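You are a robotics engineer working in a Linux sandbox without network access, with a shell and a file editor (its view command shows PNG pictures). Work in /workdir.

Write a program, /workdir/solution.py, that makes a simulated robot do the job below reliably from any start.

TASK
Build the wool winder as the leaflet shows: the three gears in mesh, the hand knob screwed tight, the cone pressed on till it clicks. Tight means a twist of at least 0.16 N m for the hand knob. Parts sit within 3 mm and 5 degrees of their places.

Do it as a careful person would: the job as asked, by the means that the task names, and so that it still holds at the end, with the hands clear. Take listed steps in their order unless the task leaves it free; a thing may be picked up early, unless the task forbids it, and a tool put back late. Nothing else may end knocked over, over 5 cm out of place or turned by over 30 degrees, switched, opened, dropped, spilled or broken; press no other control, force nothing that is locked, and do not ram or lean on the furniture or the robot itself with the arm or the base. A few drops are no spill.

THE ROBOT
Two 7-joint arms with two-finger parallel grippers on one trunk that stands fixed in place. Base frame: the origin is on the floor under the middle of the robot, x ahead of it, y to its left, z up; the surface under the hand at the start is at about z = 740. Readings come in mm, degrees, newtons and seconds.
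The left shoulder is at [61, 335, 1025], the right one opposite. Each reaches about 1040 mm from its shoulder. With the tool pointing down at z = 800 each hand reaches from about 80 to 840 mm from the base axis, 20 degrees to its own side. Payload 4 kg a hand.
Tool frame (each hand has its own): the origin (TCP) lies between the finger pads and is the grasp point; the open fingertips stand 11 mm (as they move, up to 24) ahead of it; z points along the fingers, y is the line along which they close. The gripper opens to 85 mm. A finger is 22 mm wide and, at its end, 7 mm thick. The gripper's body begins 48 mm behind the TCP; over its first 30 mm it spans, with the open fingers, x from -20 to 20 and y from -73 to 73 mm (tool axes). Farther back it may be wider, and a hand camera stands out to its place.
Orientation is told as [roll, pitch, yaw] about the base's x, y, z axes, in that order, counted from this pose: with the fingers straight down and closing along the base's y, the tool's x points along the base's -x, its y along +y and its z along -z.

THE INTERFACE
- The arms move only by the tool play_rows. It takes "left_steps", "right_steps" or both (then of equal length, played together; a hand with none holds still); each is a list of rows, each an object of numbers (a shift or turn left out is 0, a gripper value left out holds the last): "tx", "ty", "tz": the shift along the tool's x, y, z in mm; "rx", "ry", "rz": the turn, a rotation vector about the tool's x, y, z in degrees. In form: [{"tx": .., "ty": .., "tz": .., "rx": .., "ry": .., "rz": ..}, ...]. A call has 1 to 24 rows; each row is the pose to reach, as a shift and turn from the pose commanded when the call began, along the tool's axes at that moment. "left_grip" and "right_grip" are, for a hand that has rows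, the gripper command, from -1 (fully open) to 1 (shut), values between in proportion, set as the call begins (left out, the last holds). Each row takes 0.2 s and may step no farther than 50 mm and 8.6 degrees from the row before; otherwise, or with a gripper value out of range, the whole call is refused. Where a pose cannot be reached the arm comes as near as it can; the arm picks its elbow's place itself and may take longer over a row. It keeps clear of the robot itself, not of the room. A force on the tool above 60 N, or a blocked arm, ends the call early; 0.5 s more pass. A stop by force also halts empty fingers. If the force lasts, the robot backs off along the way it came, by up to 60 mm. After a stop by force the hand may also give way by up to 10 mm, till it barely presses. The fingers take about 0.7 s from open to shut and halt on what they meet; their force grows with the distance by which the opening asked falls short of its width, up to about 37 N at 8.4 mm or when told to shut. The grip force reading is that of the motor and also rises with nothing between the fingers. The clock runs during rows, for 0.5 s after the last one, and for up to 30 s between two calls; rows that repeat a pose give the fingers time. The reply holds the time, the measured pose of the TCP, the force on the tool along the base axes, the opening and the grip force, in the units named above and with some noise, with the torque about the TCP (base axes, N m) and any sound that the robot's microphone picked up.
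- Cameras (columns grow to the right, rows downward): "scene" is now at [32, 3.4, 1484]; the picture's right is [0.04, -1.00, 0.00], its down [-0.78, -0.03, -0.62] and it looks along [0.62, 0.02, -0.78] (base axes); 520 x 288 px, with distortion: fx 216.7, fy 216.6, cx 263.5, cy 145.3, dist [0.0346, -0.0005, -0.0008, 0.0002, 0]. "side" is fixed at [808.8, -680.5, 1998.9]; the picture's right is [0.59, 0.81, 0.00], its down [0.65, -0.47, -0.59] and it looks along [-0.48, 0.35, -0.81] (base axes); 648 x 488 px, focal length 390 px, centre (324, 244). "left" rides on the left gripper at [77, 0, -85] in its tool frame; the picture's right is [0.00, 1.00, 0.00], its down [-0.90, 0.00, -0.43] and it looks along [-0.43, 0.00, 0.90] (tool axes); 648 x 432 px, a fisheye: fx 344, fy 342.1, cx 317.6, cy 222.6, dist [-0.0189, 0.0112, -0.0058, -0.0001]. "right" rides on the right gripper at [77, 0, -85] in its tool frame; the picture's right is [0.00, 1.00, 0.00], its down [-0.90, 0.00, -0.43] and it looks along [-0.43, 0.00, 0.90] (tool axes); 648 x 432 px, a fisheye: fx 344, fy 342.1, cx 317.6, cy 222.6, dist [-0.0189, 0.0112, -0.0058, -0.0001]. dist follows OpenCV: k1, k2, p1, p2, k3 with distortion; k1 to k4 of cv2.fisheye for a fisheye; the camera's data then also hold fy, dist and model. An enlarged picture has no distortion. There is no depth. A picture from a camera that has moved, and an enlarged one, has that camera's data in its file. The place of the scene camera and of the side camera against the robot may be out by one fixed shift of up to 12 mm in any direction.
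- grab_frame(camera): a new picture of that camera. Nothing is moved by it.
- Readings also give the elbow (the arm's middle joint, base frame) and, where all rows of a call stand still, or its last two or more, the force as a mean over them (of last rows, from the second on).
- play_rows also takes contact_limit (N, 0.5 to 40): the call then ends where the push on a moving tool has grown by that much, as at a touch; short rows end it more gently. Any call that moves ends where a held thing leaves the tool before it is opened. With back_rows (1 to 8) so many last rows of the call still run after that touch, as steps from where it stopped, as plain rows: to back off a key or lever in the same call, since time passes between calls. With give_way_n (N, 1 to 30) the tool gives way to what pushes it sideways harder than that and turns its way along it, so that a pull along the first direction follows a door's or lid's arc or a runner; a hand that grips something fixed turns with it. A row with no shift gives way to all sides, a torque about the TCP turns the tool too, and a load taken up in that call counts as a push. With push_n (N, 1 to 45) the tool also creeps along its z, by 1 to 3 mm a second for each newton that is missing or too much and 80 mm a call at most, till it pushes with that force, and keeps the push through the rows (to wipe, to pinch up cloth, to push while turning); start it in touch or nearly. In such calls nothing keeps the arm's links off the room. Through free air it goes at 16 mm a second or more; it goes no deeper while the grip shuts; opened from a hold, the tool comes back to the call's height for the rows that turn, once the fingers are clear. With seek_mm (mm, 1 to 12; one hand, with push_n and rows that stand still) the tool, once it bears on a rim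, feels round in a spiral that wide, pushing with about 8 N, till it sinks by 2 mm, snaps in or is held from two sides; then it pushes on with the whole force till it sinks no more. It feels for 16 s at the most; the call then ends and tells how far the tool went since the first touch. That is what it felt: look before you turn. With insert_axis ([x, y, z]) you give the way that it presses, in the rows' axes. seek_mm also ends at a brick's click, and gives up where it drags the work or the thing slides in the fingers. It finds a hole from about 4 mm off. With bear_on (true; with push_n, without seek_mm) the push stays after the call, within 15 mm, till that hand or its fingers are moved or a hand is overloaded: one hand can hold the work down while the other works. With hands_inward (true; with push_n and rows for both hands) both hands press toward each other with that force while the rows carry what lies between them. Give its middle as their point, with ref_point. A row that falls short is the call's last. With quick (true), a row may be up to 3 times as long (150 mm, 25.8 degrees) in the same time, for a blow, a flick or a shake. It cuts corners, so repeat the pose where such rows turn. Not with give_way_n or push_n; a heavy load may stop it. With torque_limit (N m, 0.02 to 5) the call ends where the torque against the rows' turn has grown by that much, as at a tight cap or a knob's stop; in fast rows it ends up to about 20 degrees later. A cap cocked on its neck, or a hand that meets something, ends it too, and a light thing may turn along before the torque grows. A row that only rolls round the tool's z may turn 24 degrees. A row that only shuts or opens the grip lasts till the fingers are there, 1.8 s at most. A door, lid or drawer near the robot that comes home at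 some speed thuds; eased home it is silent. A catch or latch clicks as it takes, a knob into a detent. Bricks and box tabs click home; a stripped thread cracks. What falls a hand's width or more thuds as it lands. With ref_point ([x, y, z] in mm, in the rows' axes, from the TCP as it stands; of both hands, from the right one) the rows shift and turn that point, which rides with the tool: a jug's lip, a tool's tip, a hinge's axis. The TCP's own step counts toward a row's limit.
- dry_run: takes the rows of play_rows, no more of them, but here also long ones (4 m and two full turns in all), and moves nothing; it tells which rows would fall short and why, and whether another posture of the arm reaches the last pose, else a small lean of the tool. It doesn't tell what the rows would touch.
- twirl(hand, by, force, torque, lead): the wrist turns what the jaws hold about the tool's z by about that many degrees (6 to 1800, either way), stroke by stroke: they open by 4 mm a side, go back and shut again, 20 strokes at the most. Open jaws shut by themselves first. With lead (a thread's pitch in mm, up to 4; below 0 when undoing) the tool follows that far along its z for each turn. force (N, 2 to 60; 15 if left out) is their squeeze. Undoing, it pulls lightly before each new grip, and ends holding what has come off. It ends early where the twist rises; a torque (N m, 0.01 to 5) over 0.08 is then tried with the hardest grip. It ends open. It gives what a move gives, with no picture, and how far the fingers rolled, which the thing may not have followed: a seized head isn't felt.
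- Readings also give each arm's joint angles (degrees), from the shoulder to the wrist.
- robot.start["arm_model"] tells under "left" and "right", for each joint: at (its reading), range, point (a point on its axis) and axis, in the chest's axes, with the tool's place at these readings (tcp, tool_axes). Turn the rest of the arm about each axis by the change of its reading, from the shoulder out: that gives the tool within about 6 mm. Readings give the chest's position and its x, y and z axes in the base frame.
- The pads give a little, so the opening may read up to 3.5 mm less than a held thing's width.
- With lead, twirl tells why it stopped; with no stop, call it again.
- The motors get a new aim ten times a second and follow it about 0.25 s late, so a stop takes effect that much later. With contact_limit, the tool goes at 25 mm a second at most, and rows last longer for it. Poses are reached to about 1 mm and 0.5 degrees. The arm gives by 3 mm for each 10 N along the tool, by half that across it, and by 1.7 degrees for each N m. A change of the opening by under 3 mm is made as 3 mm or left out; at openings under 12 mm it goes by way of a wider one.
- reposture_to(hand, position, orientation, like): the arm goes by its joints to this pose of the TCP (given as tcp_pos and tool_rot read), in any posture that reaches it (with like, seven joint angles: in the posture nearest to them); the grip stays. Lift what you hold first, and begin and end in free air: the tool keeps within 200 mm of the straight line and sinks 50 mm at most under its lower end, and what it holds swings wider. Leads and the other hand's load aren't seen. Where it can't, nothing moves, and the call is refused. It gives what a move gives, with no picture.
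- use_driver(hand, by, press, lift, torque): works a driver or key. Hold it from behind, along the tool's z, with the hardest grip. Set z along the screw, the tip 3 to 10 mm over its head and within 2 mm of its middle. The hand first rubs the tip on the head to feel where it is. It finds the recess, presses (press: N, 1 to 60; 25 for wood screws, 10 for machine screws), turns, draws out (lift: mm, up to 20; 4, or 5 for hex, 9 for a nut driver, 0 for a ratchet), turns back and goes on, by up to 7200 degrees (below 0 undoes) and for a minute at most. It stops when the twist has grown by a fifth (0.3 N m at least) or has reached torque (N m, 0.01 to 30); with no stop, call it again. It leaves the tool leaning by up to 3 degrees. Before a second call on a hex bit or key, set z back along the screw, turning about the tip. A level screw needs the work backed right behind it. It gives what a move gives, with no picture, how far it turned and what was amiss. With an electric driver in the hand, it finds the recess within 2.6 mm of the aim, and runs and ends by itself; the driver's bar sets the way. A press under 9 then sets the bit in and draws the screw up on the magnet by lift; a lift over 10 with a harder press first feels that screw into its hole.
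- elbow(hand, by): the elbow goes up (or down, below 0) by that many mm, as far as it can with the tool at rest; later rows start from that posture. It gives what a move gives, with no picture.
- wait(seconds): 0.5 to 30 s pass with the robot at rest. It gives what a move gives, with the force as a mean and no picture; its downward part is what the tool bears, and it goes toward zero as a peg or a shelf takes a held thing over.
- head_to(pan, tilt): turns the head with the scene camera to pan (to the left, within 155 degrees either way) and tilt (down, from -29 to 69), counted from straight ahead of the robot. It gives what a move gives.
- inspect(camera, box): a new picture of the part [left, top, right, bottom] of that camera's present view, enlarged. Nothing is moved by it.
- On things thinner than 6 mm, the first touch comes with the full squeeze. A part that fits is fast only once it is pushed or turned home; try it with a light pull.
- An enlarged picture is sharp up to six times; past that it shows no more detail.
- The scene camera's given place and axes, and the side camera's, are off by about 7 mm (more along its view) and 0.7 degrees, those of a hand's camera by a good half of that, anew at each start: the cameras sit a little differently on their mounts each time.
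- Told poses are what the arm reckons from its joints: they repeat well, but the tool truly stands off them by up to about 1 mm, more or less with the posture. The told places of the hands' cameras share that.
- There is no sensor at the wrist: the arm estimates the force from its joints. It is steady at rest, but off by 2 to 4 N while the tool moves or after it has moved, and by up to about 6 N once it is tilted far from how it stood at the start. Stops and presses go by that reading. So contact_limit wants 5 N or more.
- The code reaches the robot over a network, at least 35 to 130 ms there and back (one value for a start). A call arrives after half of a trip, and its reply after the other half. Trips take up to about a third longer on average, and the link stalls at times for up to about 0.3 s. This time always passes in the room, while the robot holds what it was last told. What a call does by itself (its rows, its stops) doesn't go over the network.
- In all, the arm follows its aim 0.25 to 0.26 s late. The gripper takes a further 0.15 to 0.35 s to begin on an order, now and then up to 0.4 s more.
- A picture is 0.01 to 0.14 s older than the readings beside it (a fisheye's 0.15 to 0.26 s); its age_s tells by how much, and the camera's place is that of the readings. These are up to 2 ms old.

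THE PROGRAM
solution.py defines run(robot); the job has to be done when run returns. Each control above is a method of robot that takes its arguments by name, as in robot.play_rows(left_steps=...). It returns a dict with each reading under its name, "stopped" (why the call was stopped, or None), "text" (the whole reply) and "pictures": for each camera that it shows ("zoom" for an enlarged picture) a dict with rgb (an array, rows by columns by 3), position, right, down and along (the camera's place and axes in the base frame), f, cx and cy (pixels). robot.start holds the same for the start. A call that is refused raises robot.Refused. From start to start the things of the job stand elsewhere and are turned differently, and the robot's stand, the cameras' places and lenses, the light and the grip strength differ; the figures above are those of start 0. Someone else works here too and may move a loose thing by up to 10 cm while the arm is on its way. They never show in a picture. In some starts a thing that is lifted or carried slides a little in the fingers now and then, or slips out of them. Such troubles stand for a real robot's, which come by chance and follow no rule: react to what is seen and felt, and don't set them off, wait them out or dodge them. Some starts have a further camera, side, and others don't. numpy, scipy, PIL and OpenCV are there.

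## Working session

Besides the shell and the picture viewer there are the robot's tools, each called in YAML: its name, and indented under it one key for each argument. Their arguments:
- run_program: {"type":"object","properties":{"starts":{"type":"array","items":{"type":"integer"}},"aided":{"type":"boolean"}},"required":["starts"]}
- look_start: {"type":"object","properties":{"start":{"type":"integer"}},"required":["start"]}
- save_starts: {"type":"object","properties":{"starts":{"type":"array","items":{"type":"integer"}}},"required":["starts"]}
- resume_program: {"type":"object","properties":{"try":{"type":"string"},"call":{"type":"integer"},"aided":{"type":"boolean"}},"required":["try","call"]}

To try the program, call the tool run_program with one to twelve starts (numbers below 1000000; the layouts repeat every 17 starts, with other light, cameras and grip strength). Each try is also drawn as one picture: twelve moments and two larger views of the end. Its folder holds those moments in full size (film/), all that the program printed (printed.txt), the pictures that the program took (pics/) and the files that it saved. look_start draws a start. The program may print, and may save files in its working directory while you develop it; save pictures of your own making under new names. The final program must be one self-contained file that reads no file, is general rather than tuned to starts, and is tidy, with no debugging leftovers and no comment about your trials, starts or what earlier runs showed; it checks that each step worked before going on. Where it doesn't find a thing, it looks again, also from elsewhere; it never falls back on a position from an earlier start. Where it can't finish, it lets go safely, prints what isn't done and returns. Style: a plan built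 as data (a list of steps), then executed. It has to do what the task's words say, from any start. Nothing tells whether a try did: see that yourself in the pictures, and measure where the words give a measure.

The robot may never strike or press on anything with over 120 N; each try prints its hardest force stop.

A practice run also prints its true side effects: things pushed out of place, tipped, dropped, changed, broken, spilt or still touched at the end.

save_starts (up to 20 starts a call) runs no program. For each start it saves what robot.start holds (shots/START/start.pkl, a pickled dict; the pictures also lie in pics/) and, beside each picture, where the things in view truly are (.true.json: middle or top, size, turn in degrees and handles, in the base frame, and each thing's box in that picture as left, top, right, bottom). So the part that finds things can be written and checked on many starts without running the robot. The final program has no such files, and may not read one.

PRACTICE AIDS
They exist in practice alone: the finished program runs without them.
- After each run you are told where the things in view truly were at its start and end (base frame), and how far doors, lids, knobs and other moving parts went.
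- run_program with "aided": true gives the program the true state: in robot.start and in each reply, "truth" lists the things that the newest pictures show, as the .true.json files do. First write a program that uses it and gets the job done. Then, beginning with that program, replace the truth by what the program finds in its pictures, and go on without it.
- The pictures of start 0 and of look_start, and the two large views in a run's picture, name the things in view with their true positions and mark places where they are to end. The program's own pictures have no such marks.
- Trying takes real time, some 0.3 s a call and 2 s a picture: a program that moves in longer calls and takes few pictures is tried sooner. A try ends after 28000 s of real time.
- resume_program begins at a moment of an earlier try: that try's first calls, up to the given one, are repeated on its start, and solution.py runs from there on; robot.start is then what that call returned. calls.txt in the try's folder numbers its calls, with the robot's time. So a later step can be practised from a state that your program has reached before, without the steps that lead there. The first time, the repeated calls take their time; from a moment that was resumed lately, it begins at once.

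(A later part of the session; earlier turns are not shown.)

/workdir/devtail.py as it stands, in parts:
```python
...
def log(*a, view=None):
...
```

run_program:
  starts: [63,51,52,54,55,58,61,64]
  aided: true

```text
start 63: the program ran to its end; ended at 1302 s after 494 calls; force stops 0; side effects: none; picture: runs/021_start63/film.png
truly, at the start (base frame, mm): winder base middle [542.0, -18.0, 779.0], turned 59.0 degrees; large crank gear middle [608.0, 324.0, 769.0], turned -32.0 degrees; idler gear middle [488.0, 308.0, 760.0], turned -96.0 degrees; spindle gear middle [613.0, 111.0, 759.0], turned -168.0 degrees; thrust ring middle [593.0, -332.0, 757.0], turned -94.0 degrees; platter middle [655.0, -241.0, 758.0], turned -94.0 degrees; yarn guide middle [637.0, -349.0, 789.0], turned -130.0 degrees; hand knob middle [461.0, -350.0, 748.0], turned -41.0 degrees; winding cone middle [433.0, -295.0, 756.0], turned 45.0 degrees; gear board middle [582.0, 250.0, 744.0], turned -86.0 degrees; winder parts board middle [597.0, -277.0, 752.0], turned -94.0 degrees; wool winder leaflet middle [825.0, 81.0, 873.0], turned -90.0 degrees
truly, at the end (base frame, mm): winder base middle [542.0, -18.0, 779.0], turned 59.0 degrees; large crank gear middle [507.0, -76.0, 777.0], turned 59.0 degrees; idler gear middle [546.0, -12.0, 768.0], turned 174.0 degrees; spindle gear middle [565.0, 19.0, 786.0], turned 60.0 degrees; platter middle [564.0, 19.0, 795.0], turned -75.0 degrees; yarn guide middle [600.0, 76.0, 797.0], turned -168.0 degrees; hand knob middle [507.0, -76.0, 812.0], turned -27.0 degrees; winding cone middle [565.0, 19.0, 850.0], turned -118.0 degrees
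VERDICT ok
DROP crank gear [479. -58. 879.]
crank gear: the left hand was stopped on its way: dropped
idler gear: it has slipped out of the fingers
DROP idler gear [572.  16. 839.]
...
platter: the right hand was stopped on its way: dropped
DROP yarn guide [ 635. -325.  866.]
yarn guide: the right hand was stopped on its way: dropped

start 51: the program ran to its end; ended at 833 s after 347 calls; force stops 0; side effects: none; picture: runs/021_start51/film.png
truly, at the start (base frame, mm): winder base middle [567.0, -51.0, 779.0], turned 41.0 degrees; large crank gear middle [701.0, 245.0, 769.0], turned 144.0 degrees; idler gear middle [555.0, 306.0, 759.0], turned 108.0 degrees; spindle gear middle [586.0, 195.0, 778.0], turned 18.0 degrees; thrust ring middle [655.0, -406.0, 757.0], turned -84.0 degrees; platter middle [650.0, -288.0, 758.0], turned 22.0 degrees; yarn guide middle [725.0, -404.0, 790.0], turned -84.0 degrees; hand knob middle [475.0, -365.0, 748.0], turned 139.0 degrees; winding cone middle [510.0, -284.0, 760.0], turned 85.0 degrees; winder parts board middle [649.0, -351.0, 752.0], turned -84.0 degrees; gear board middle [640.0, 205.0, 744.0], turned -90.0 degrees; wool winder leaflet middle [915.0, -17.0, 873.0], turned -88.0 degrees
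truly, at the end (base frame, mm): winder base middle [567.0, -51.0, 779.0], turned 41.0 degrees; large crank gear middle [516.0, -96.0, 777.0], turned 41.0 degrees; idler gear middle [573.0, -47.0, 768.0], turned 106.0 degrees; spindle gear middle [600.0, -23.0, 786.0], turned 4.0 degrees; thrust ring middle [516.0, -96.0, 800.0], turned -44.0 degrees; platter middle [600.0, -23.0, 795.0], turned 47.0 degrees; yarn guide middle [650.0, 21.0, 797.0], turned 166.0 degrees; hand knob middle [516.0, -96.0, 812.0], turned -180.0 degrees; winding cone middle [600.0, -23.0, 850.0], turned -176.0 degrees
VERDICT ok
DROP crank gear [587. -96. 883.]
crank gear: the left hand was stopped on its way: dropped
DROP idler gear [558. 276. 839.]
idler gear: the left hand was stopped on its way: dropped
...
winding cone: the right hand was stopped on its way: dropped
DROP yarn guide [ 670. -167.  880.]
yarn guide: the right hand was stopped on its way: dropped

start 52: the program ran to its end; ended at 1239 s after 480 calls; force stops 0; side effects: none; picture: runs/021_start52/film.png
truly, at the start (base frame, mm): winder base middle [562.0, -38.0, 779.0], turned 146.0 degrees; large crank gear middle [689.0, 298.0, 769.0], turned -106.0 degrees; idler gear middle [481.0, 358.0, 759.0], turned 82.0 degrees; spindle gear middle [544.0, 116.0, 770.0], turned 80.0 degrees; thrust ring middle [592.0, -341.0, 757.0], turned -89.0 degrees; platter middle [645.0, -245.0, 758.0], turned -89.0 degrees; yarn guide middle [664.0, -316.0, 789.0], turned -55.0 degrees; hand knob middle [429.0, -291.0, 748.0], turned 137.0 degrees; winding cone middle [536.0, -272.0, 764.0], turned -150.0 degrees; winder parts board middle [591.0, -286.0, 752.0], turned -89.0 degrees; gear board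 middle [595.0, 262.0, 744.0], turned -87.0 degrees
truly, at the end (base frame, mm): winder base middle [562.0, -38.0, 779.0], turned 146.0 degrees; large crank gear middle [619.0, -76.0, 777.0], turned 145.0 degrees; idler gear middle [557.0, -34.0, 768.0], turned 31.0 degrees; spindle gear middle [527.0, -14.0, 786.0], turned 35.0 degrees; thrust ring middle [619.0, -76.0, 800.0], turned -99.0 degrees; platter middle [527.0, -14.0, 795.0], turned 24.0 degrees; yarn guide middle [664.0, -316.0, 789.0], turned -55.0 degrees; hand knob middle [619.0, -76.0, 812.0], turned 133.0 degrees; winding cone middle [581.0, 79.0, 785.0], turned -163.0 degrees
VERDICT [('winding cone', 126), ('yarn guide', 391)]
DROP crank gear [651. 140. 861.]
crank gear: the left hand was stopped on its way: dropped
DROP idler gear [595. -32. 854.]
idler gear: the left hand was stopped on its way: dropped
...
winding cone: the base was not where it had been
winding cone: the base was not where it had been
Stopped, gave up on the winding cone. Not done: winding cone, yarn guide

start 54: the program ran to its end; ended at 2717 s after 1120 calls; force stops 0; side effects: ww cone on the floor; picture: runs/021_start54/film.png
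truly, at the start (base frame, mm): winder base middle [592.0, -68.0, 779.0], turned 155.0 degrees; large crank gear middle [721.0, 293.0, 769.0], turned 164.0 degrees; idler gear middle [533.0, 259.0, 760.0], turned -98.0 degrees; spindle gear middle [584.0, 136.0, 778.0], turned -137.0 degrees; thrust ring middle [640.0, -380.0, 757.0], turned -90.0 degrees; platter middle [672.0, -268.0, 758.0], turned 94.0 degrees; yarn guide middle [600.0, -461.0, 749.0], turned -19.0 degrees; hand knob middle [465.0, -372.0, 748.0], turned 68.0 degrees; winding cone middle [555.0, -283.0, 764.0], turned 82.0 degrees; winder parts board middle [640.0, -325.0, 752.0], turned -90.0 degrees; gear board middle [643.0, 227.0, 744.0], turned -84.0 degrees
truly, at the end (base frame, mm): winder base middle [592.0, -68.0, 779.0], turned 155.0 degrees; large crank gear middle [653.0, -97.0, 777.0], turned 155.0 degrees; idler gear middle [586.0, -65.0, 768.0], turned -114.0 degrees; spindle gear middle [553.0, -50.0, 786.0], turned -134.0 degrees; thrust ring middle [653.0, -97.0, 800.0], turned -96.0 degrees; platter middle [554.0, -50.0, 795.0], turned 114.0 degrees; yarn guide middle [600.0, -461.0, 749.0], turned -19.0 degrees; hand knob middle [653.0, -97.0, 812.0], turned 81.0 degrees; winding cone middle [332.0, -467.0, 16.0], turned -63.0 degrees
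VERDICT [('winding cone', 958), ('yarn guide', 455)]
DROP idler gear [547. 188. 864.]
idler gear: the left hand was stopped on its way: dropped
DROP thrust ring [ 648. -241.  842.]
thrust ring: the right hand was stopped on its way: dropped
...
winding cone: the winding cone was not found
winding cone: the winding cone was not found
Stopped, gave up on the winding cone. Not done: winding cone, yarn guide

start 55: the program ran to its end; ended at 777 s after 309 calls; force stops 0; side effects: none; picture: runs/021_start55/film.png
truly, at the start (base frame, mm): winder base middle [580.0, -85.0, 779.0], turned 2.0 degrees; large crank gear middle [732.0, 287.0, 769.0], turned -80.0 degrees; idler gear middle [547.0, 298.0, 760.0], turned 52.0 degrees; spindle gear middle [594.0, 41.0, 753.0], turned -171.0 degrees; thrust ring middle [640.0, -380.0, 757.0], turned -90.0 degrees; platter middle [695.0, -285.0, 758.0], turned -90.0 degrees; yarn guide middle [651.0, -418.0, 789.0], turned 1.0 degrees; hand knob middle [501.0, -339.0, 748.0], turned 34.0 degrees; winding cone middle [551.0, -268.0, 764.0], turned 157.0 degrees; winder parts board middle [640.0, -325.0, 752.0], turned -90.0 degrees; gear board middle [640.0, 202.0, 744.0], turned -92.0 degrees
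truly, at the end (base frame, mm): winder base middle [580.0, -85.0, 779.0], turned 2.0 degrees; large crank gear middle [511.0, -87.0, 777.0], turned 2.0 degrees; idler gear middle [586.0, -84.0, 768.0], turned 15.0 degrees; spindle gear middle [623.0, -83.0, 786.0], turned 110.0 degrees; platter middle [591.0, -141.0, 766.0], turned -67.0 degrees; yarn guide middle [651.0, -418.0, 789.0], turned 1.0 degrees; hand knob middle [512.0, -87.0, 812.0], turned 51.0 degrees; winding cone middle [553.0, -265.0, 764.0], turned 84.0 degrees
VERDICT [('platter', 72), ('winding cone', 213), ('yarn guide', 339)]
DROP crank gear [673. 213. 838.]
crank gear: the left hand was stopped on its way: dropped
DROP spindle gear [596. -41. 838.]
spindle gear: the right hand was stopped on its way: dropped
...
platter: no way to take it was found
platter: no way to take it was found
Stopped, gave up on the platter. Not done: platter, winding cone, yarn guide

start 58: the program ran to its end; ended at 704 s after 314 calls; force stops 0; side effects: none; picture: runs/021_start58/film.png
truly, at the start (base frame, mm): winder base middle [536.0, -8.0, 779.0], turned 177.0 degrees; large crank gear middle [666.0, 360.0, 769.0], turned 18.0 degrees; idler gear middle [515.0, 407.0, 759.0], turned 56.0 degrees; spindle gear middle [538.0, 235.0, 778.0], turned 3.0 degrees; thrust ring middle [590.0, -280.0, 757.0], turned -90.0 degrees; platter middle [607.0, -157.0, 758.0], turned -19.0 degrees; yarn guide middle [705.0, -314.0, 755.0], turned 23.0 degrees; hand knob middle [426.0, -259.0, 748.0], turned -124.0 degrees; winding cone middle [425.0, -148.0, 756.0], turned -67.0 degrees; winder parts board middle [590.0, -225.0, 752.0], turned -90.0 degrees; gear board middle [603.0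, 320.0, 744.0], turned -80.0 degrees
truly, at the end (base frame, mm): winder base middle [536.0, -8.0, 779.0], turned 177.0 degrees; large crank gear middle [604.0, -12.0, 777.0], turned 177.0 degrees; idler gear middle [529.0, -8.0, 768.0], turned -68.0 degrees; spindle gear middle [493.0, -5.0, 786.0], turned 70.0 degrees; thrust ring middle [623.0, -33.0, 770.0], turned -52.0 degrees; platter middle [607.0, -157.0, 758.0], turned -19.0 degrees; yarn guide middle [705.0, -314.0, 755.0], turned 23.0 degrees; hand knob middle [426.0, -259.0, 748.0], turned -124.0 degrees; winding cone middle [425.0, -148.0, 756.0], turned -67.0 degrees
VERDICT [('thrust ring', 42), ('hand knob', 311), ('platter', 193), ('winding cone', 183), ('yarn guide', 421)]
DROP crank gear [578. 117. 865.]
crank gear: the left hand was stopped on its way: dropped
DROP idler gear [ 513.  416. 1155.]
idler gear: it has slipped out of the fingers
...
thrust ring: no way to take it was found
thrust ring: no way to take it was found
Stopped, gave up on the thrust ring. Not done: thrust ring, hand knob, platter, winding cone, yarn guide

start 61: the program ran to its end; ended at 916 s after 441 calls; force stops 0; side effects: none; picture: runs/021_start61/film.png
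truly, at the start (base frame, mm): winder base middle [672.0, -59.0, 779.0], turned 107.0 degrees; large crank gear middle [588.0, -273.0, 769.0], turned 92.0 degrees; idler gear middle [730.0, -350.0, 760.0], turned 90.0 degrees; spindle gear middle [730.0, -260.0, 778.0], turned 90.0 degrees; thrust ring middle [666.0, 291.0, 757.0], turned 87.0 degrees; platter middle [594.0, 168.0, 758.0], turned 131.0 degrees; yarn guide middle [758.0, 323.0, 789.0], turned -84.0 degrees; hand knob middle [814.0, 270.0, 748.0], turned 76.0 degrees; winding cone middle [738.0, 211.0, 764.0], turned -62.0 degrees; wool winder leaflet middle [396.0, -88.0, 873.0], turned 93.0 degrees; winder parts board middle [663.0, 236.0, 752.0], turned 87.0 degrees
truly, at the end (base frame, mm): winder base middle [672.0, -59.0, 779.0], turned 107.0 degrees; large crank gear middle [692.0, -123.0, 777.0], turned 84.0 degrees; idler gear middle [670.0, -52.0, 768.0], turned 150.0 degrees; spindle gear middle [659.0, -18.0, 786.0], turned 34.0 degrees; thrust ring middle [693.0, -123.0, 800.0], turned 57.0 degrees; platter middle [594.0, 168.0, 758.0], turned 131.0 degrees; yarn guide middle [758.0, 323.0, 789.0], turned -84.0 degrees; hand knob middle [640.0, -261.0, 756.0], turned -168.0 degrees; winding cone middle [735.0, 209.0, 764.0], turned -137.0 degrees
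VERDICT [('hand knob', 157), ('platter', 200), ('winding cone', 254), ('yarn guide', 301)]
DROP crank gear [ 742. -175.  882.]
crank gear: the right hand was stopped on its way: dropped
DROP spindle gear [ 709. -162.  896.]
spindle gear: the right hand was stopped on its way: dropped
...
hand knob: it met no seat
hand knob: it met no seat
Stopped, gave up on the hand knob. Not done: hand knob, platter, winding cone, yarn guide

start 64: the program ran to its end; ended at 951 s after 385 calls; force stops 0; side effects: none; picture: runs/021_start64/film.png
truly, at the start (base frame, mm): winder base middle [569.0, -167.0, 779.0], turned -18.0 degrees; large crank gear middle [677.0, 222.0, 769.0], turned -169.0 degrees; idler gear middle [557.0, 242.0, 760.0], turned -63.0 degrees; spindle gear middle [619.0, 84.0, 778.0], turned 39.0 degrees; thrust ring middle [638.0, -435.0, 757.0], turned -95.0 degrees; platter middle [700.0, -345.0, 758.0], turned -95.0 degrees; yarn guide middle [707.0, -446.0, 790.0], turned -95.0 degrees; hand knob middle [545.0, -382.0, 756.0], turned -166.0 degrees; winding cone middle [586.0, -330.0, 793.0], turned -95.0 degrees; gear board middle [621.0, 165.0, 744.0], turned -90.0 degrees; winder parts board middle [642.0, -380.0, 752.0], turned -95.0 degrees; wool winder leaflet middle [901.0, -113.0, 873.0], turned -96.0 degrees
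truly, at the end (base frame, mm): winder base middle [569.0, -168.0, 779.0], turned -18.0 degrees; large crank gear middle [505.0, -146.0, 777.0], turned -19.0 degrees; idler gear middle [576.0, -170.0, 768.0], turned 48.0 degrees; spindle gear middle [610.0, -181.0, 786.0], turned 15.0 degrees; thrust ring middle [505.0, -146.0, 800.0], turned -54.0 degrees; platter middle [610.0, -181.0, 795.0], turned -71.0 degrees; yarn guide middle [674.0, -202.0, 797.0], turned 172.0 degrees; hand knob middle [505.0, -146.0, 812.0], turned -142.0 degrees; winding cone middle [610.0, -181.0, 850.0], turned -84.0 degrees
VERDICT ok
DROP crank gear [577.  74. 870.]
crank gear: the left hand was stopped on its way: dropped
DROP idler gear [554. 239. 947.]
idler gear: it has slipped out of the fingers
...
hand knob: the right hand was stopped on its way: dropped
DROP platter [ 665. -261.  860.]
platter: the right hand was stopped on its way: dropped
```

```bash
cd /workdir; cat > lg.sh <<'E'
#!/bin/sh
# lg.sh RUN FROMPATTERN N [width]
awk "/$2/{f=1} f" runs/$1/log.txt | grep -vE " cand |  level|slid\?|eased" | sed 's/stopped in row/stop/;s/the force on the tool.*//;s/  */ /g' | cut -c1-${4:-150} | head -$3
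E
chmod +x lg.sh; ./lg.sh 021_start52 "platter: in place" 44; echo; ./lg.sh 021_start61 "DROP hand knob" 32
```

```text
platter: in place
#247 c346 t930 grasp winding cone right ('side', 58, 90, 1, 14) [-149.81 3.29 -0. ] 54.78 2.26 None 
#248 c348 t937 confirm winding cone [ 574.05 -245.91 768.2 ] 92.99 [-1.6 3.1 -0.37] 0.0 0.58 |err [0. 0. 2.] tilt 93
#249 c351 t942 confirm winding cone [ 574.1 -245.71 768.2 ] 93.02 [ 0.05 0.2 -0. ] 0.0 0.56 |err [0. 0. 2.] tilt 93
#250 c352 t944 gap 31.5 30.78 [ 0.22 -0.82 0.07] 
#251 c354 t946 held [58.16 -0.36 10.42] [-0.11 0.53 0.23] [-0. -0.04 0.15] 0.66 31.5 19.8 
#252 c354 t946 posture right [15.5, 37.5, 14.4, 104.3, -16.4, 37.3, 39.1] 135.35 42.1 
#253 c356 t954 posture right [4.1, 63.5, -1.8, 114.5, -113.8, 87.3, -1.2] 87.97 -7.04 
#254 c360 t965 find base [500.44 105.14 740. ] 69.14 0.09 
winding cone: the base was not where it had been
#255 c363 t977 posture right [87.3, 69.9, 26.1, 90.2, 86.9, 64.7, 21.0] 188.91 -6.71 
#256 c366 t982 find base [588.54 303.41 740. ] -1.02 0.06 
winding cone: the base was not where it had been
#257 c373 t1009 find base [682.36 277.06 740. ] -114.16 0.1 
winding cone: the base was not where it had been
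#259 c375 t1016 held [57.83 -0.76 10.28] [ 0.08 -0.06 0.13] [ 0. 0. -0.01] 0.51 31.5 19.88 
#260 c377 t1022 put down winding cone stop 10 (right hand): 
#261 c382 t1028 confirm winding cone [586.06 268.09 774.06] 97.21 [ 7.08 1.49 -32.96] 0.0 0.5 |err [ 0. -0. 4.] tilt 93
#262 c382 t1028 grasp winding cone right ('side', 45, 60, 1, 14) [-170.68 37.21 -0. ] 56.34 0.81 None 
#263 c382 t1028 posture right [73.3, 58.9, 31.8, 57.4, -6.0, 47.7, -47.3] 132.47 29.36 
#264 c384 t1032 confirm winding cone [585.94 268.46 771.79] 95.8 [-0.12 0.38 -2.27] 0.0 0.58 |err [-0. 0. 3.] tilt 93
#265 c387 t1037 confirm winding cone [585.65 268.52 771.55] 95.88 [-0.29 0.06 -0.24] 0.0 0.55 |err [-1. 0. 3.] tilt 93
#266 c388 t1039 gap 34.0 32.34 [0.15 0.49 0.38] 
#267 c390 t1041 held [37.67 -0.6 32.74] [-0.91 -1.19 0.43] [ 0.43 -0.42 -0.71] 0.56 34.0 21.32 
#268 c390 t1041 posture right [77.1, 64.6, 35.8, 62.2, -4.0, 36.1, -54.0] 156.65 36.83 
#269 c393 t1050 base [682.67 275.9 739.98] -114.25 [ 0.31 -1.16 -0.02] 0.04 |err [121. 314. -0.] tilt 0
#270 c396 t1060 find base [565.44 321.28 740. ] -177.01 0.07 
winding cone: the base was not where it had been
#271 c399 t1070 base [566.08 321.72 739.97] -177.68 [ 0.65 0.45 -0.03] 0.05 |err [ 4. 360. -0.] tilt 0
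#272 c402 t1079 find base [647.48 283.51 740. ] 93.34 0.09 
winding cone: the base was not where it had been
#273 c406 t1093 base [648.83 282.97 740.06] 93.1 [ 1.34 -0.53 0.06] 0.05 |err [ 87. 321. 0.] tilt 0
#274 c409 t1102 find base [614.85 300.86 740. ] -0.35 0.07 
winding cone: the base was not where it had been
#276 c413 t1115 held [37.68 -0.39 32.63] [-0.59 -0.23 0.23] [ 0.03 -0.28 -0.06] 0.56 34.0 23.51 
#277 c415 t1120 put down winding cone stop 11 (right hand): 
#279 c420 t1127 confirm winding cone [642.88 119.69 739.63] 0.21 [ 2.85 -0.1 -1.92] 0.09 0.7 |err [-1. -0. -0.] tilt 0
#280 c420 t1127 grasp winding cone left ('end', 57, 0) [60. 0.1 -0.19] 53.89 0.62 None 
#281 c420 t1127 posture right [70.5, 56.1, 26.3, 87.3, 80.3, 27.9, 47.6] 170.37 -2.22 
#283 c425 t1143 confirm winding cone [644.4 120.47 741.07] 0.33 [1.53 0.78 1.44] 0.88 0.63 |err [0. 0. 1.] tilt 0
#285 c428 t1148 confirm winding cone [643.82 120.24 741.22] 0.32 [-0.59 -0.23 0.15] 0.55 0.62 |err [-0. 0. 1.] tilt 0
#286 c429 t1150 gap 31.3 29.89 [-0.07 0.44 -0.5 ] 
#287 c431 t1152 held [ 0.54 -0.33 79.36] [-0.28 -0.26 -0.52] [ 0.73 -0.36 -0. ] 0.63 31.3 32.02 
#288 c433 t1156 base [613.92 300.93 740.04] -0.17 [-0.93 0.07 0.04] 0.07 |err [ 52. 339. 0.] tilt 0

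DROP hand knob [576. -58. 799.]
hand knob: the left hand was stopped on its way: dropped
#212 c286 t623 posture left [54.9, 50.4, 31.0, 73.3, -24.6, 50.8, -7.3] 153.33 37.57 
#221 c293 t641 spot hand knob 0.48 [604. -88. 758.] [609.01 -98.76 742.53] 0.13 0.51 |err [-205. -369. -37.] tilt 0
#222 c293 t641 grasp hand knob right ('end', 9.5, 0) [-165. -0.01 0.13] 51.8 1.23 None 
#223 c295 t647 confirm hand knob [609.01 -98.35 734.92] 0.13 [0. 0.43 0.4 ] 0.0 0.59 |err [-205. -368. -37.] tilt 0
#224 c298 t652 confirm hand knob [609. -98.08 734.81] 0.11 [-0.01 0.27 -0.11] 0.0 0.57 |err [-205. -368. -37.] tilt 0
#225 c299 t654 gap 28.1 27.8 [-0.05 -0.37 0.24] 
#226 c301 t656 held [-0.28 -0.25 33.14] [-0.46 0.35 0.25] [-0.13 -0.4 -0. ] 0.6 28.1 6.81 
#227 c303 t659 base [672.69 -59.14 739.96] 107.06 [ 0.32 0.16 -0.04] 0.34 |err [ 1. -0. -0.] tilt 0
#228 c304 t659 held [-0.48 -0.17 33.48] [ 0.03 -0.01 -0.21] [-0.06 0.05 0. ] 0.6 28.1 6.02 
#229 c307 t662 held [-0.7 -0.05 33.09] [-0.03 0.02 0.01] [ 0.09 -0.01 0. ] 0.58 28.1 6.61 
#230 c308 t665 lower 4.8 [ 0.5 0.6 -1.7] 28.1 None 
#231 c309 t687 twirl the grip shut on nothing 2.0 [0.01 0.13 2. ] 0.21 17.5 160.0 
#232 c313 t692 base [672.14 -58.86 739.73] 107.34 [-0.55 0.28 -0.27] 0.31 |err [ 0. 0. -0.] tilt 0
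#233 c313 t692 POST hand knob [-0.44 -0.69 -6.8 ] 1.62 -175.03 0.53 5 |err [-0. 0. -6.] tilt 178
#234 c313 t692 grasp hand knob right ('end', 9.5, 0) [-165.01 1.49 0.64] 51.8 1.33 None 
#235 c315 t696 confirm hand knob [ 692. -124. 797.57] 1.66 [ 0.18 -0.02 0.37] 0.0 0.62 |err [-0. 0. -5.] tilt 178
#236 c318 t700 confirm hand knob [ 692.38 -124.02 798.34] 1.55 [ 0.37 -0.02 0.77] 0.0 0.61 |err [ 0. 0. -5.] tilt 178
#237 c319 t703 gap 28.1 27.8 [-0.05 0.29 0.22] 
#238 c321 t705 held [ 0.05 -0.17 33.45] [ 0.34 -0.23 -0.33] [-0.02 -0.73 -0. ] 0.6 28.1 5.87 
#239 c323 t707 base [672.32 -59.17 739.62] 107.22 [ 0.17 -0.31 -0.38] 0.33 |err [ 0. -0. -0.] tilt 0
#240 c324 t707 held [-0.22 -0. 33.44] [ 0. -0.11 -0.15] [ 0.24 -0.06 0. ] 0.6 28.1 6.13 
#241 c327 t710 held [-0.08 0.28 33.39] [ 0.02 0.09 -0.04] [-0.18 0.01 -0. ] 0.57 28.1 6.35 
#242 c328 t713 lower 7.72 [-1.5 -0.3 5.7] 28.1 None 
#243 c329 t750 twirl the grip shut on nothing 1.72 [1.96 0.27 1.72] 0.42 17.5 350.0 
#244 c333 t755 base [672.06 -58.8 739.7 ] 107.23 [-0.25 0.36 -0.3 ] 0.34 |err [ 0. 0. -0.] tilt 0
#245 c333 t755 POST hand knob [-0.45 -0.68 -6.84] 1.42 -169.87 0.55 1 |err [-1. 0. -6.] tilt 178
#246 c333 t755 grasp hand knob right ('end', 9.5, 0) [-165. 1.4 0.27] 51.8 1.78 None 
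#247 c335 t758 confirm hand knob [ 692.02 -123.99 797.62] 1.69 [ 0.42 -0.04 0.46] 0.0 0.59 |err [-0. 0. -5.] tilt 178
#248 c338 t762 confirm hand knob [ 692.64 -124. 798.47] 1.85 [ 0.62 -0.01 0.85] 0.0 0.6 |err [ 0. 0. -5.] tilt 178
#249 c339 t765 gap 28.1 27.8 [-0.61 -0.36 -1.1 ] 
```

```bash
cd /workdir; ./lg.sh 021_start55 "DROP platter" 9; echo; ./lg.sh 021_start58 "DROP thrust" 12; echo; ./lg.sh 021_start54 "platter: in place" 14; grep -c . runs/021_start*/log.txt | tr '\n' ' '; grep -h CPU runs/021_start*/log.txt
```

```text
DROP platter [ 593. -122. 866.]
platter: the right hand was stopped on its way: dropped
#218 c258 t677 posture right [30.0, 41.9, 16.6, 71.2, -11.5, 68.2, -62.3] 107.41 22.31 
#227 c261 t680 spot platter 0.2 [ 600. -144. 755.] [ 588.07 -132.91 752.45] 154.29 0.49 |err [ -3. 8. -14.] tilt 25
platter: no way to take it was found
#236 c264 t686 spot platter 0.17 [ 600. -148. 755.] [ 588.42 -132.64 752.19] 154.23 0.51 |err [ -3. 8. -14.] tilt 25
platter: no way to take it was found
#245 c267 t692 spot platter 0.18 [ 600. -148. 755.] [ 588.49 -132.65 752.29] 154.11 0.5 |err [ -3. 8. -14.] tilt 25
platter: no way to take it was found

DROP thrust ring [623. -34. 862.]
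thrust ring: the right hand was stopped on its way: dropped
#244 c258 t603 spot thrust ring 0.44 [628. -40. 758.] [623.06 -34.02 770.39] 0.52 0.59 |err [ 0. -1. 0.] tilt 0
thrust ring: no way to take it was found
#249 c262 t611 spot thrust ring 0.44 [632. -40. 746.] [622.6 -33.51 770.81] 0.8 0.6 |err [-0. -1. 1.] tilt 0
thrust ring: no way to take it was found
#254 c266 t618 spot thrust ring 0.42 [632. -40. 746.] [622.94 -33.48 770.42] 0.63 0.61 |err [-0. -0. 0.] tilt 0
thrust ring: no way to take it was found
#259 c269 t623 spot thrust ring 0.45 [628. -40. 758.] [622.99 -33.87 770.5 ] 0.61 0.6 |err [-0. -1. 1.] tilt 0
thrust ring: no way to take it was found
#264 c272 t627 spot thrust ring 0.43 [628. -40. 758.] [622.95 -33.91 770.23] 0.76 0.6 |err [-0. -1. 0.] tilt 0
thrust ring: no way to take it was found

platter: in place
#216 c234 t621 grasp winding cone right ('side', 45, 75, 1, 10) [155.37 18.47 0. ] 56.34 1.52 None 
#217 c236 t627 confirm winding cone [ 596.34 -301.83 767.76] 93.21 [0.28 0.33 0.28] 0.0 0.6 |err [ 0. -0. 1.] tilt 93
#218 c239 t632 confirm winding cone [ 596.79 -302.11 767.47] 93.06 [ 0.45 -0.28 -0.29] 0.0 0.61 |err [ 1. -1. 1.] tilt 93
#219 c240 t634 gap 33.1 32.34 [-0.24 0.64 -0.16] 
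#221 c242 t636 held [43.29 -0.01 25.84] [-0.02 -0.27 0.34] [ 0.01 -0.22 -0.06] 0.55 33.1 17.25 
#222 c242 t636 posture right [22.7, 35.6, 14.7, 112.5, 7.6, 17.8, -43.3] 140.87 50.68 
DROP winding cone [ 534. -145. 863.]
winding cone: the right hand was stopped on its way: dropped
 ! play_rows ['heard: thud']
#231 c250 t652 spot winding cone 0.1 [ 608. -456. 764.] [ 651.6 -443.48 758.46] 100.14 0.07 |err [320. 24. 742.] tilt 93
#232 c252 t660 posture left [-4.8, 8.4, 24.5, 86.1, -3.3, 86.2, 109.2] 103.69 20.2 
#241 c267 t686 spot winding cone 0.05 [ 608. -432. 764.] [ 644.46 -426.56 781.42] 74.37 0.17 |err [312. 40. 765.] tilt 93
#250 c268 t686 spot winding cone 0.05 [ 604. -404. 795.] [ 651.91 -429.08 773.33] 79.38 0.19 |err [320. 38. 757.] tilt 93
runs/021_start51/log.txt:301 runs/021_start52/log.txt:346 runs/021_start54/log.txt:1246 runs/021_start55/log.txt:394 runs/021_start58/log.txt:349 runs/021_start61/log.txt:329 runs/021_start63/log.txt:505 runs/021_start64/log.txt:346 CPU 73 s, calls 347, t 833, rss 391 MB
CPU 123 s, calls 480, t 1239, rss 390 MB
CPU 317 s, calls 1120, t 2717, rss 453 MB
CPU 121 s, calls 309, t 777, rss 421 MB
CPU 123 s, calls 314, t 704, rss 430 MB
CPU 108 s, calls 441, t 916, rss 390 MB
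CPU 180 s, calls 494, t 1301, rss 440 MB
CPU 93 s, calls 385, t 951, rss 430 MB
```

```bash
cd /workdir; wc -l src/*.py; cat build.sh; cat devtail.py; ls runs | tail -12
```

```text
   101 src/00_head.py
   200 src/10_shapes.py
    69 src/20_parts.py
   229 src/30_fit.py
   142 src/35_search.py
   155 src/38_survey.py
   376 src/45_arm.py
   132 src/60_bench.py
   268 src/65_finder.py
   129 src/70_grasp.py
   135 src/80_build.py
   371 src/85_build.py
  2307 total
#!/bin/sh
cd /workdir; cat src/*.py ${1:-devtail.py} > solution.py; python3 -m py_compile solution.py

import resource, pickle, traceback, os, time, sys, builtins
_f=open('log.txt','w')
def print(*a,flush=True): builtins.print(*a,file=_f,flush=True)
from PIL import Image
np.set_printoptions(precision=2, suppress=True, linewidth=200)
_V={}; _p=[0]; _n=[0]; _T={}; _calls=[0]; _t=[0.0]; _last=[None]
NAME={'winder base':'base','large crank gear':'crank gear','winder parts board':'parts board','wool winder leaflet':'leaflet'}
def log(*a, view=None):
    _n[0]+=1; extra=''
    if view is not None and view[0] is not None:
        v,shape,pose=view
        nm=next((k for k,s in [*SHAPES.items(),*OUTLINES.items()] if s is shape),'base')
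        if nm in _T and a[0]!='held':
            c=pose(shape.middle) if nm!='base' else pose(UP*39)
            extra=' |err %s tilt %s'%(np.round(c-_T[nm]['centre'],0),_T[nm]['tilt'])
        im=(255*(v.rgb/255.)**.7).astype(np.uint8).copy()
        P=pose(shape.edges(pose.local(v.camera.p),1.5)[0]); P=P[v.shows(P)]
        for u,w in v.project(P): cv2.circle(im,(int(u*16),int(w*16)),10,(255,0,255),-1,cv2.LINE_AA,4)
        _V[_n[0]]=dict(call=v.picture.get('_call'),pic={k:x for k,x in v.picture.items() if k!='rgb'},told=(v.told.p,v.told.R),mount=(v.mount.p.copy(),v.mount.R.copy()) if v.mount else None,
             name=nm,pose=(pose.p,pose.R),truth=_T.get(nm),what=a[0],args=[x for x in a if isinstance(x,(str,float,np.ndarray))],
             blockers=[(next((k for k,s in [*SHAPES.items(),*OUTLINES.items()] if s is b),None) or 2*b.solids[0].least[1],p.p,p.R) for b,p in v.blockers])
        Image.fromarray(im).save('o%03d_%s.jpg'%(_n[0],str(a[0]).replace(' ','_')),quality=80)
    print('#%d c%d t%.0f'%(_n[0],_calls[0],_t[0]), *[round(float(x),2) if isinstance(x,(float,np.floating)) else x for x in a], extra, flush=True)
DROP=0.6
_B=[None]; _rng=[None]; _done=set()
_init=Builder.__init__
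def _init2(s,r): _init(s,r); _B[0]=s; _rng[0]=np.random.default_rng(int(r.start['pictures']['left']['rgb'].sum()))
Builder.__init__=_init2
def _fault(r,k,kw):
    if not DROP or k!='play_rows' or len(kw)>1: return
    key=next(iter(kw)); h=_B[0].bench.hands[key[0]=='r']; rows=kw[key]
    if not h.holds or h.holds in _done or len(rows)<9: return
    _done.add(h.holds)
    if _rng[0].random()>DROP: return
    n=int(_rng[0].integers(2,len(rows))); r.play_rows(**{key:rows[:n]}); _calls[0]+=2
    r.play_rows(**{key:[{}]*2,h.side+'_grip':float(1-2*min(h.gap+10,85)/85)}); a=r.play_rows(**{key:[{}]*3,h.side+'_grip':1.0})
    print('DROP',h.holds,np.round(a[h.side+'_tcp_pos'])); a['stopped']='dropped'; return a
class _Spy:
    def __init__(s,r): s._r=r; s.start=r.start; s.Refused=r.Refused
    def __getattr__(s,k):
        f=getattr(s._r,k)
        def g(**kw):
            _calls[0]+=1
            r=_fault(s._r,k,kw) or f(**kw); _t[0]=r.get('t',_t[0])
            for cam,p in (r.get('pictures') or {}).items(): p['_call']=_p[0]; _p[0]+=1
            for t in r.get('truth') or []: _T[NAME.get(t['name'],t['name'])]=t
            odd=[l[:170] for l in r.get('text','').split('\n') if any(w in l.lower() for w in ('sound','heard','click','thud','crack','left the','slid','reach'))]
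            if odd: print('   !',k,odd,flush=True)
            return r
        return g
_run=run
def run(robot):
    t0=time.process_time()
    try: _run(_Spy(robot))
    except Exception: print(traceback.format_exc())
    try:
        spy=_Spy(robot); spy.grab_frame(camera='scene'); b=_T['base']; B=Pose(np.r_[b['centre'][:2],TABLE],turn(UP*b['yaw']))
        e={n:np.linalg.norm(B((p.post,0,p.seat+SHAPES[n].height/2))-_T[n]['centre']) for n,p in PARTS.items()}
        builtins.print('VERDICT',[(n,round(x)) for n,x in e.items() if x>2.9] or 'ok'); print('VERDICT',{n:round(x,1) for n,x in e.items()})
    except Exception as e: pass
    L=[l[:110] for l in open('log.txt').read().splitlines() if l[0:1] not in '# ' and not l.endswith('in place') and 'VERDICT' not in l]
    builtins.print('\n'.join(L if len(L)<8 else L[:4]+['...']+L[-3:]))
    pickle.dump(_V,open('views.pkl','wb'))
    print('CPU %.0f s, calls %d, t %.0f, rss %d MB'%(time.process_time()-t0,_calls[0],_t[0],resource.getrusage(0).ru_maxrss/1024))
020_start45
020_start46
020_start47
020_start49
021_start51
021_start52
021_start54
021_start55
021_start58
021_start61
021_start63
021_start64
```

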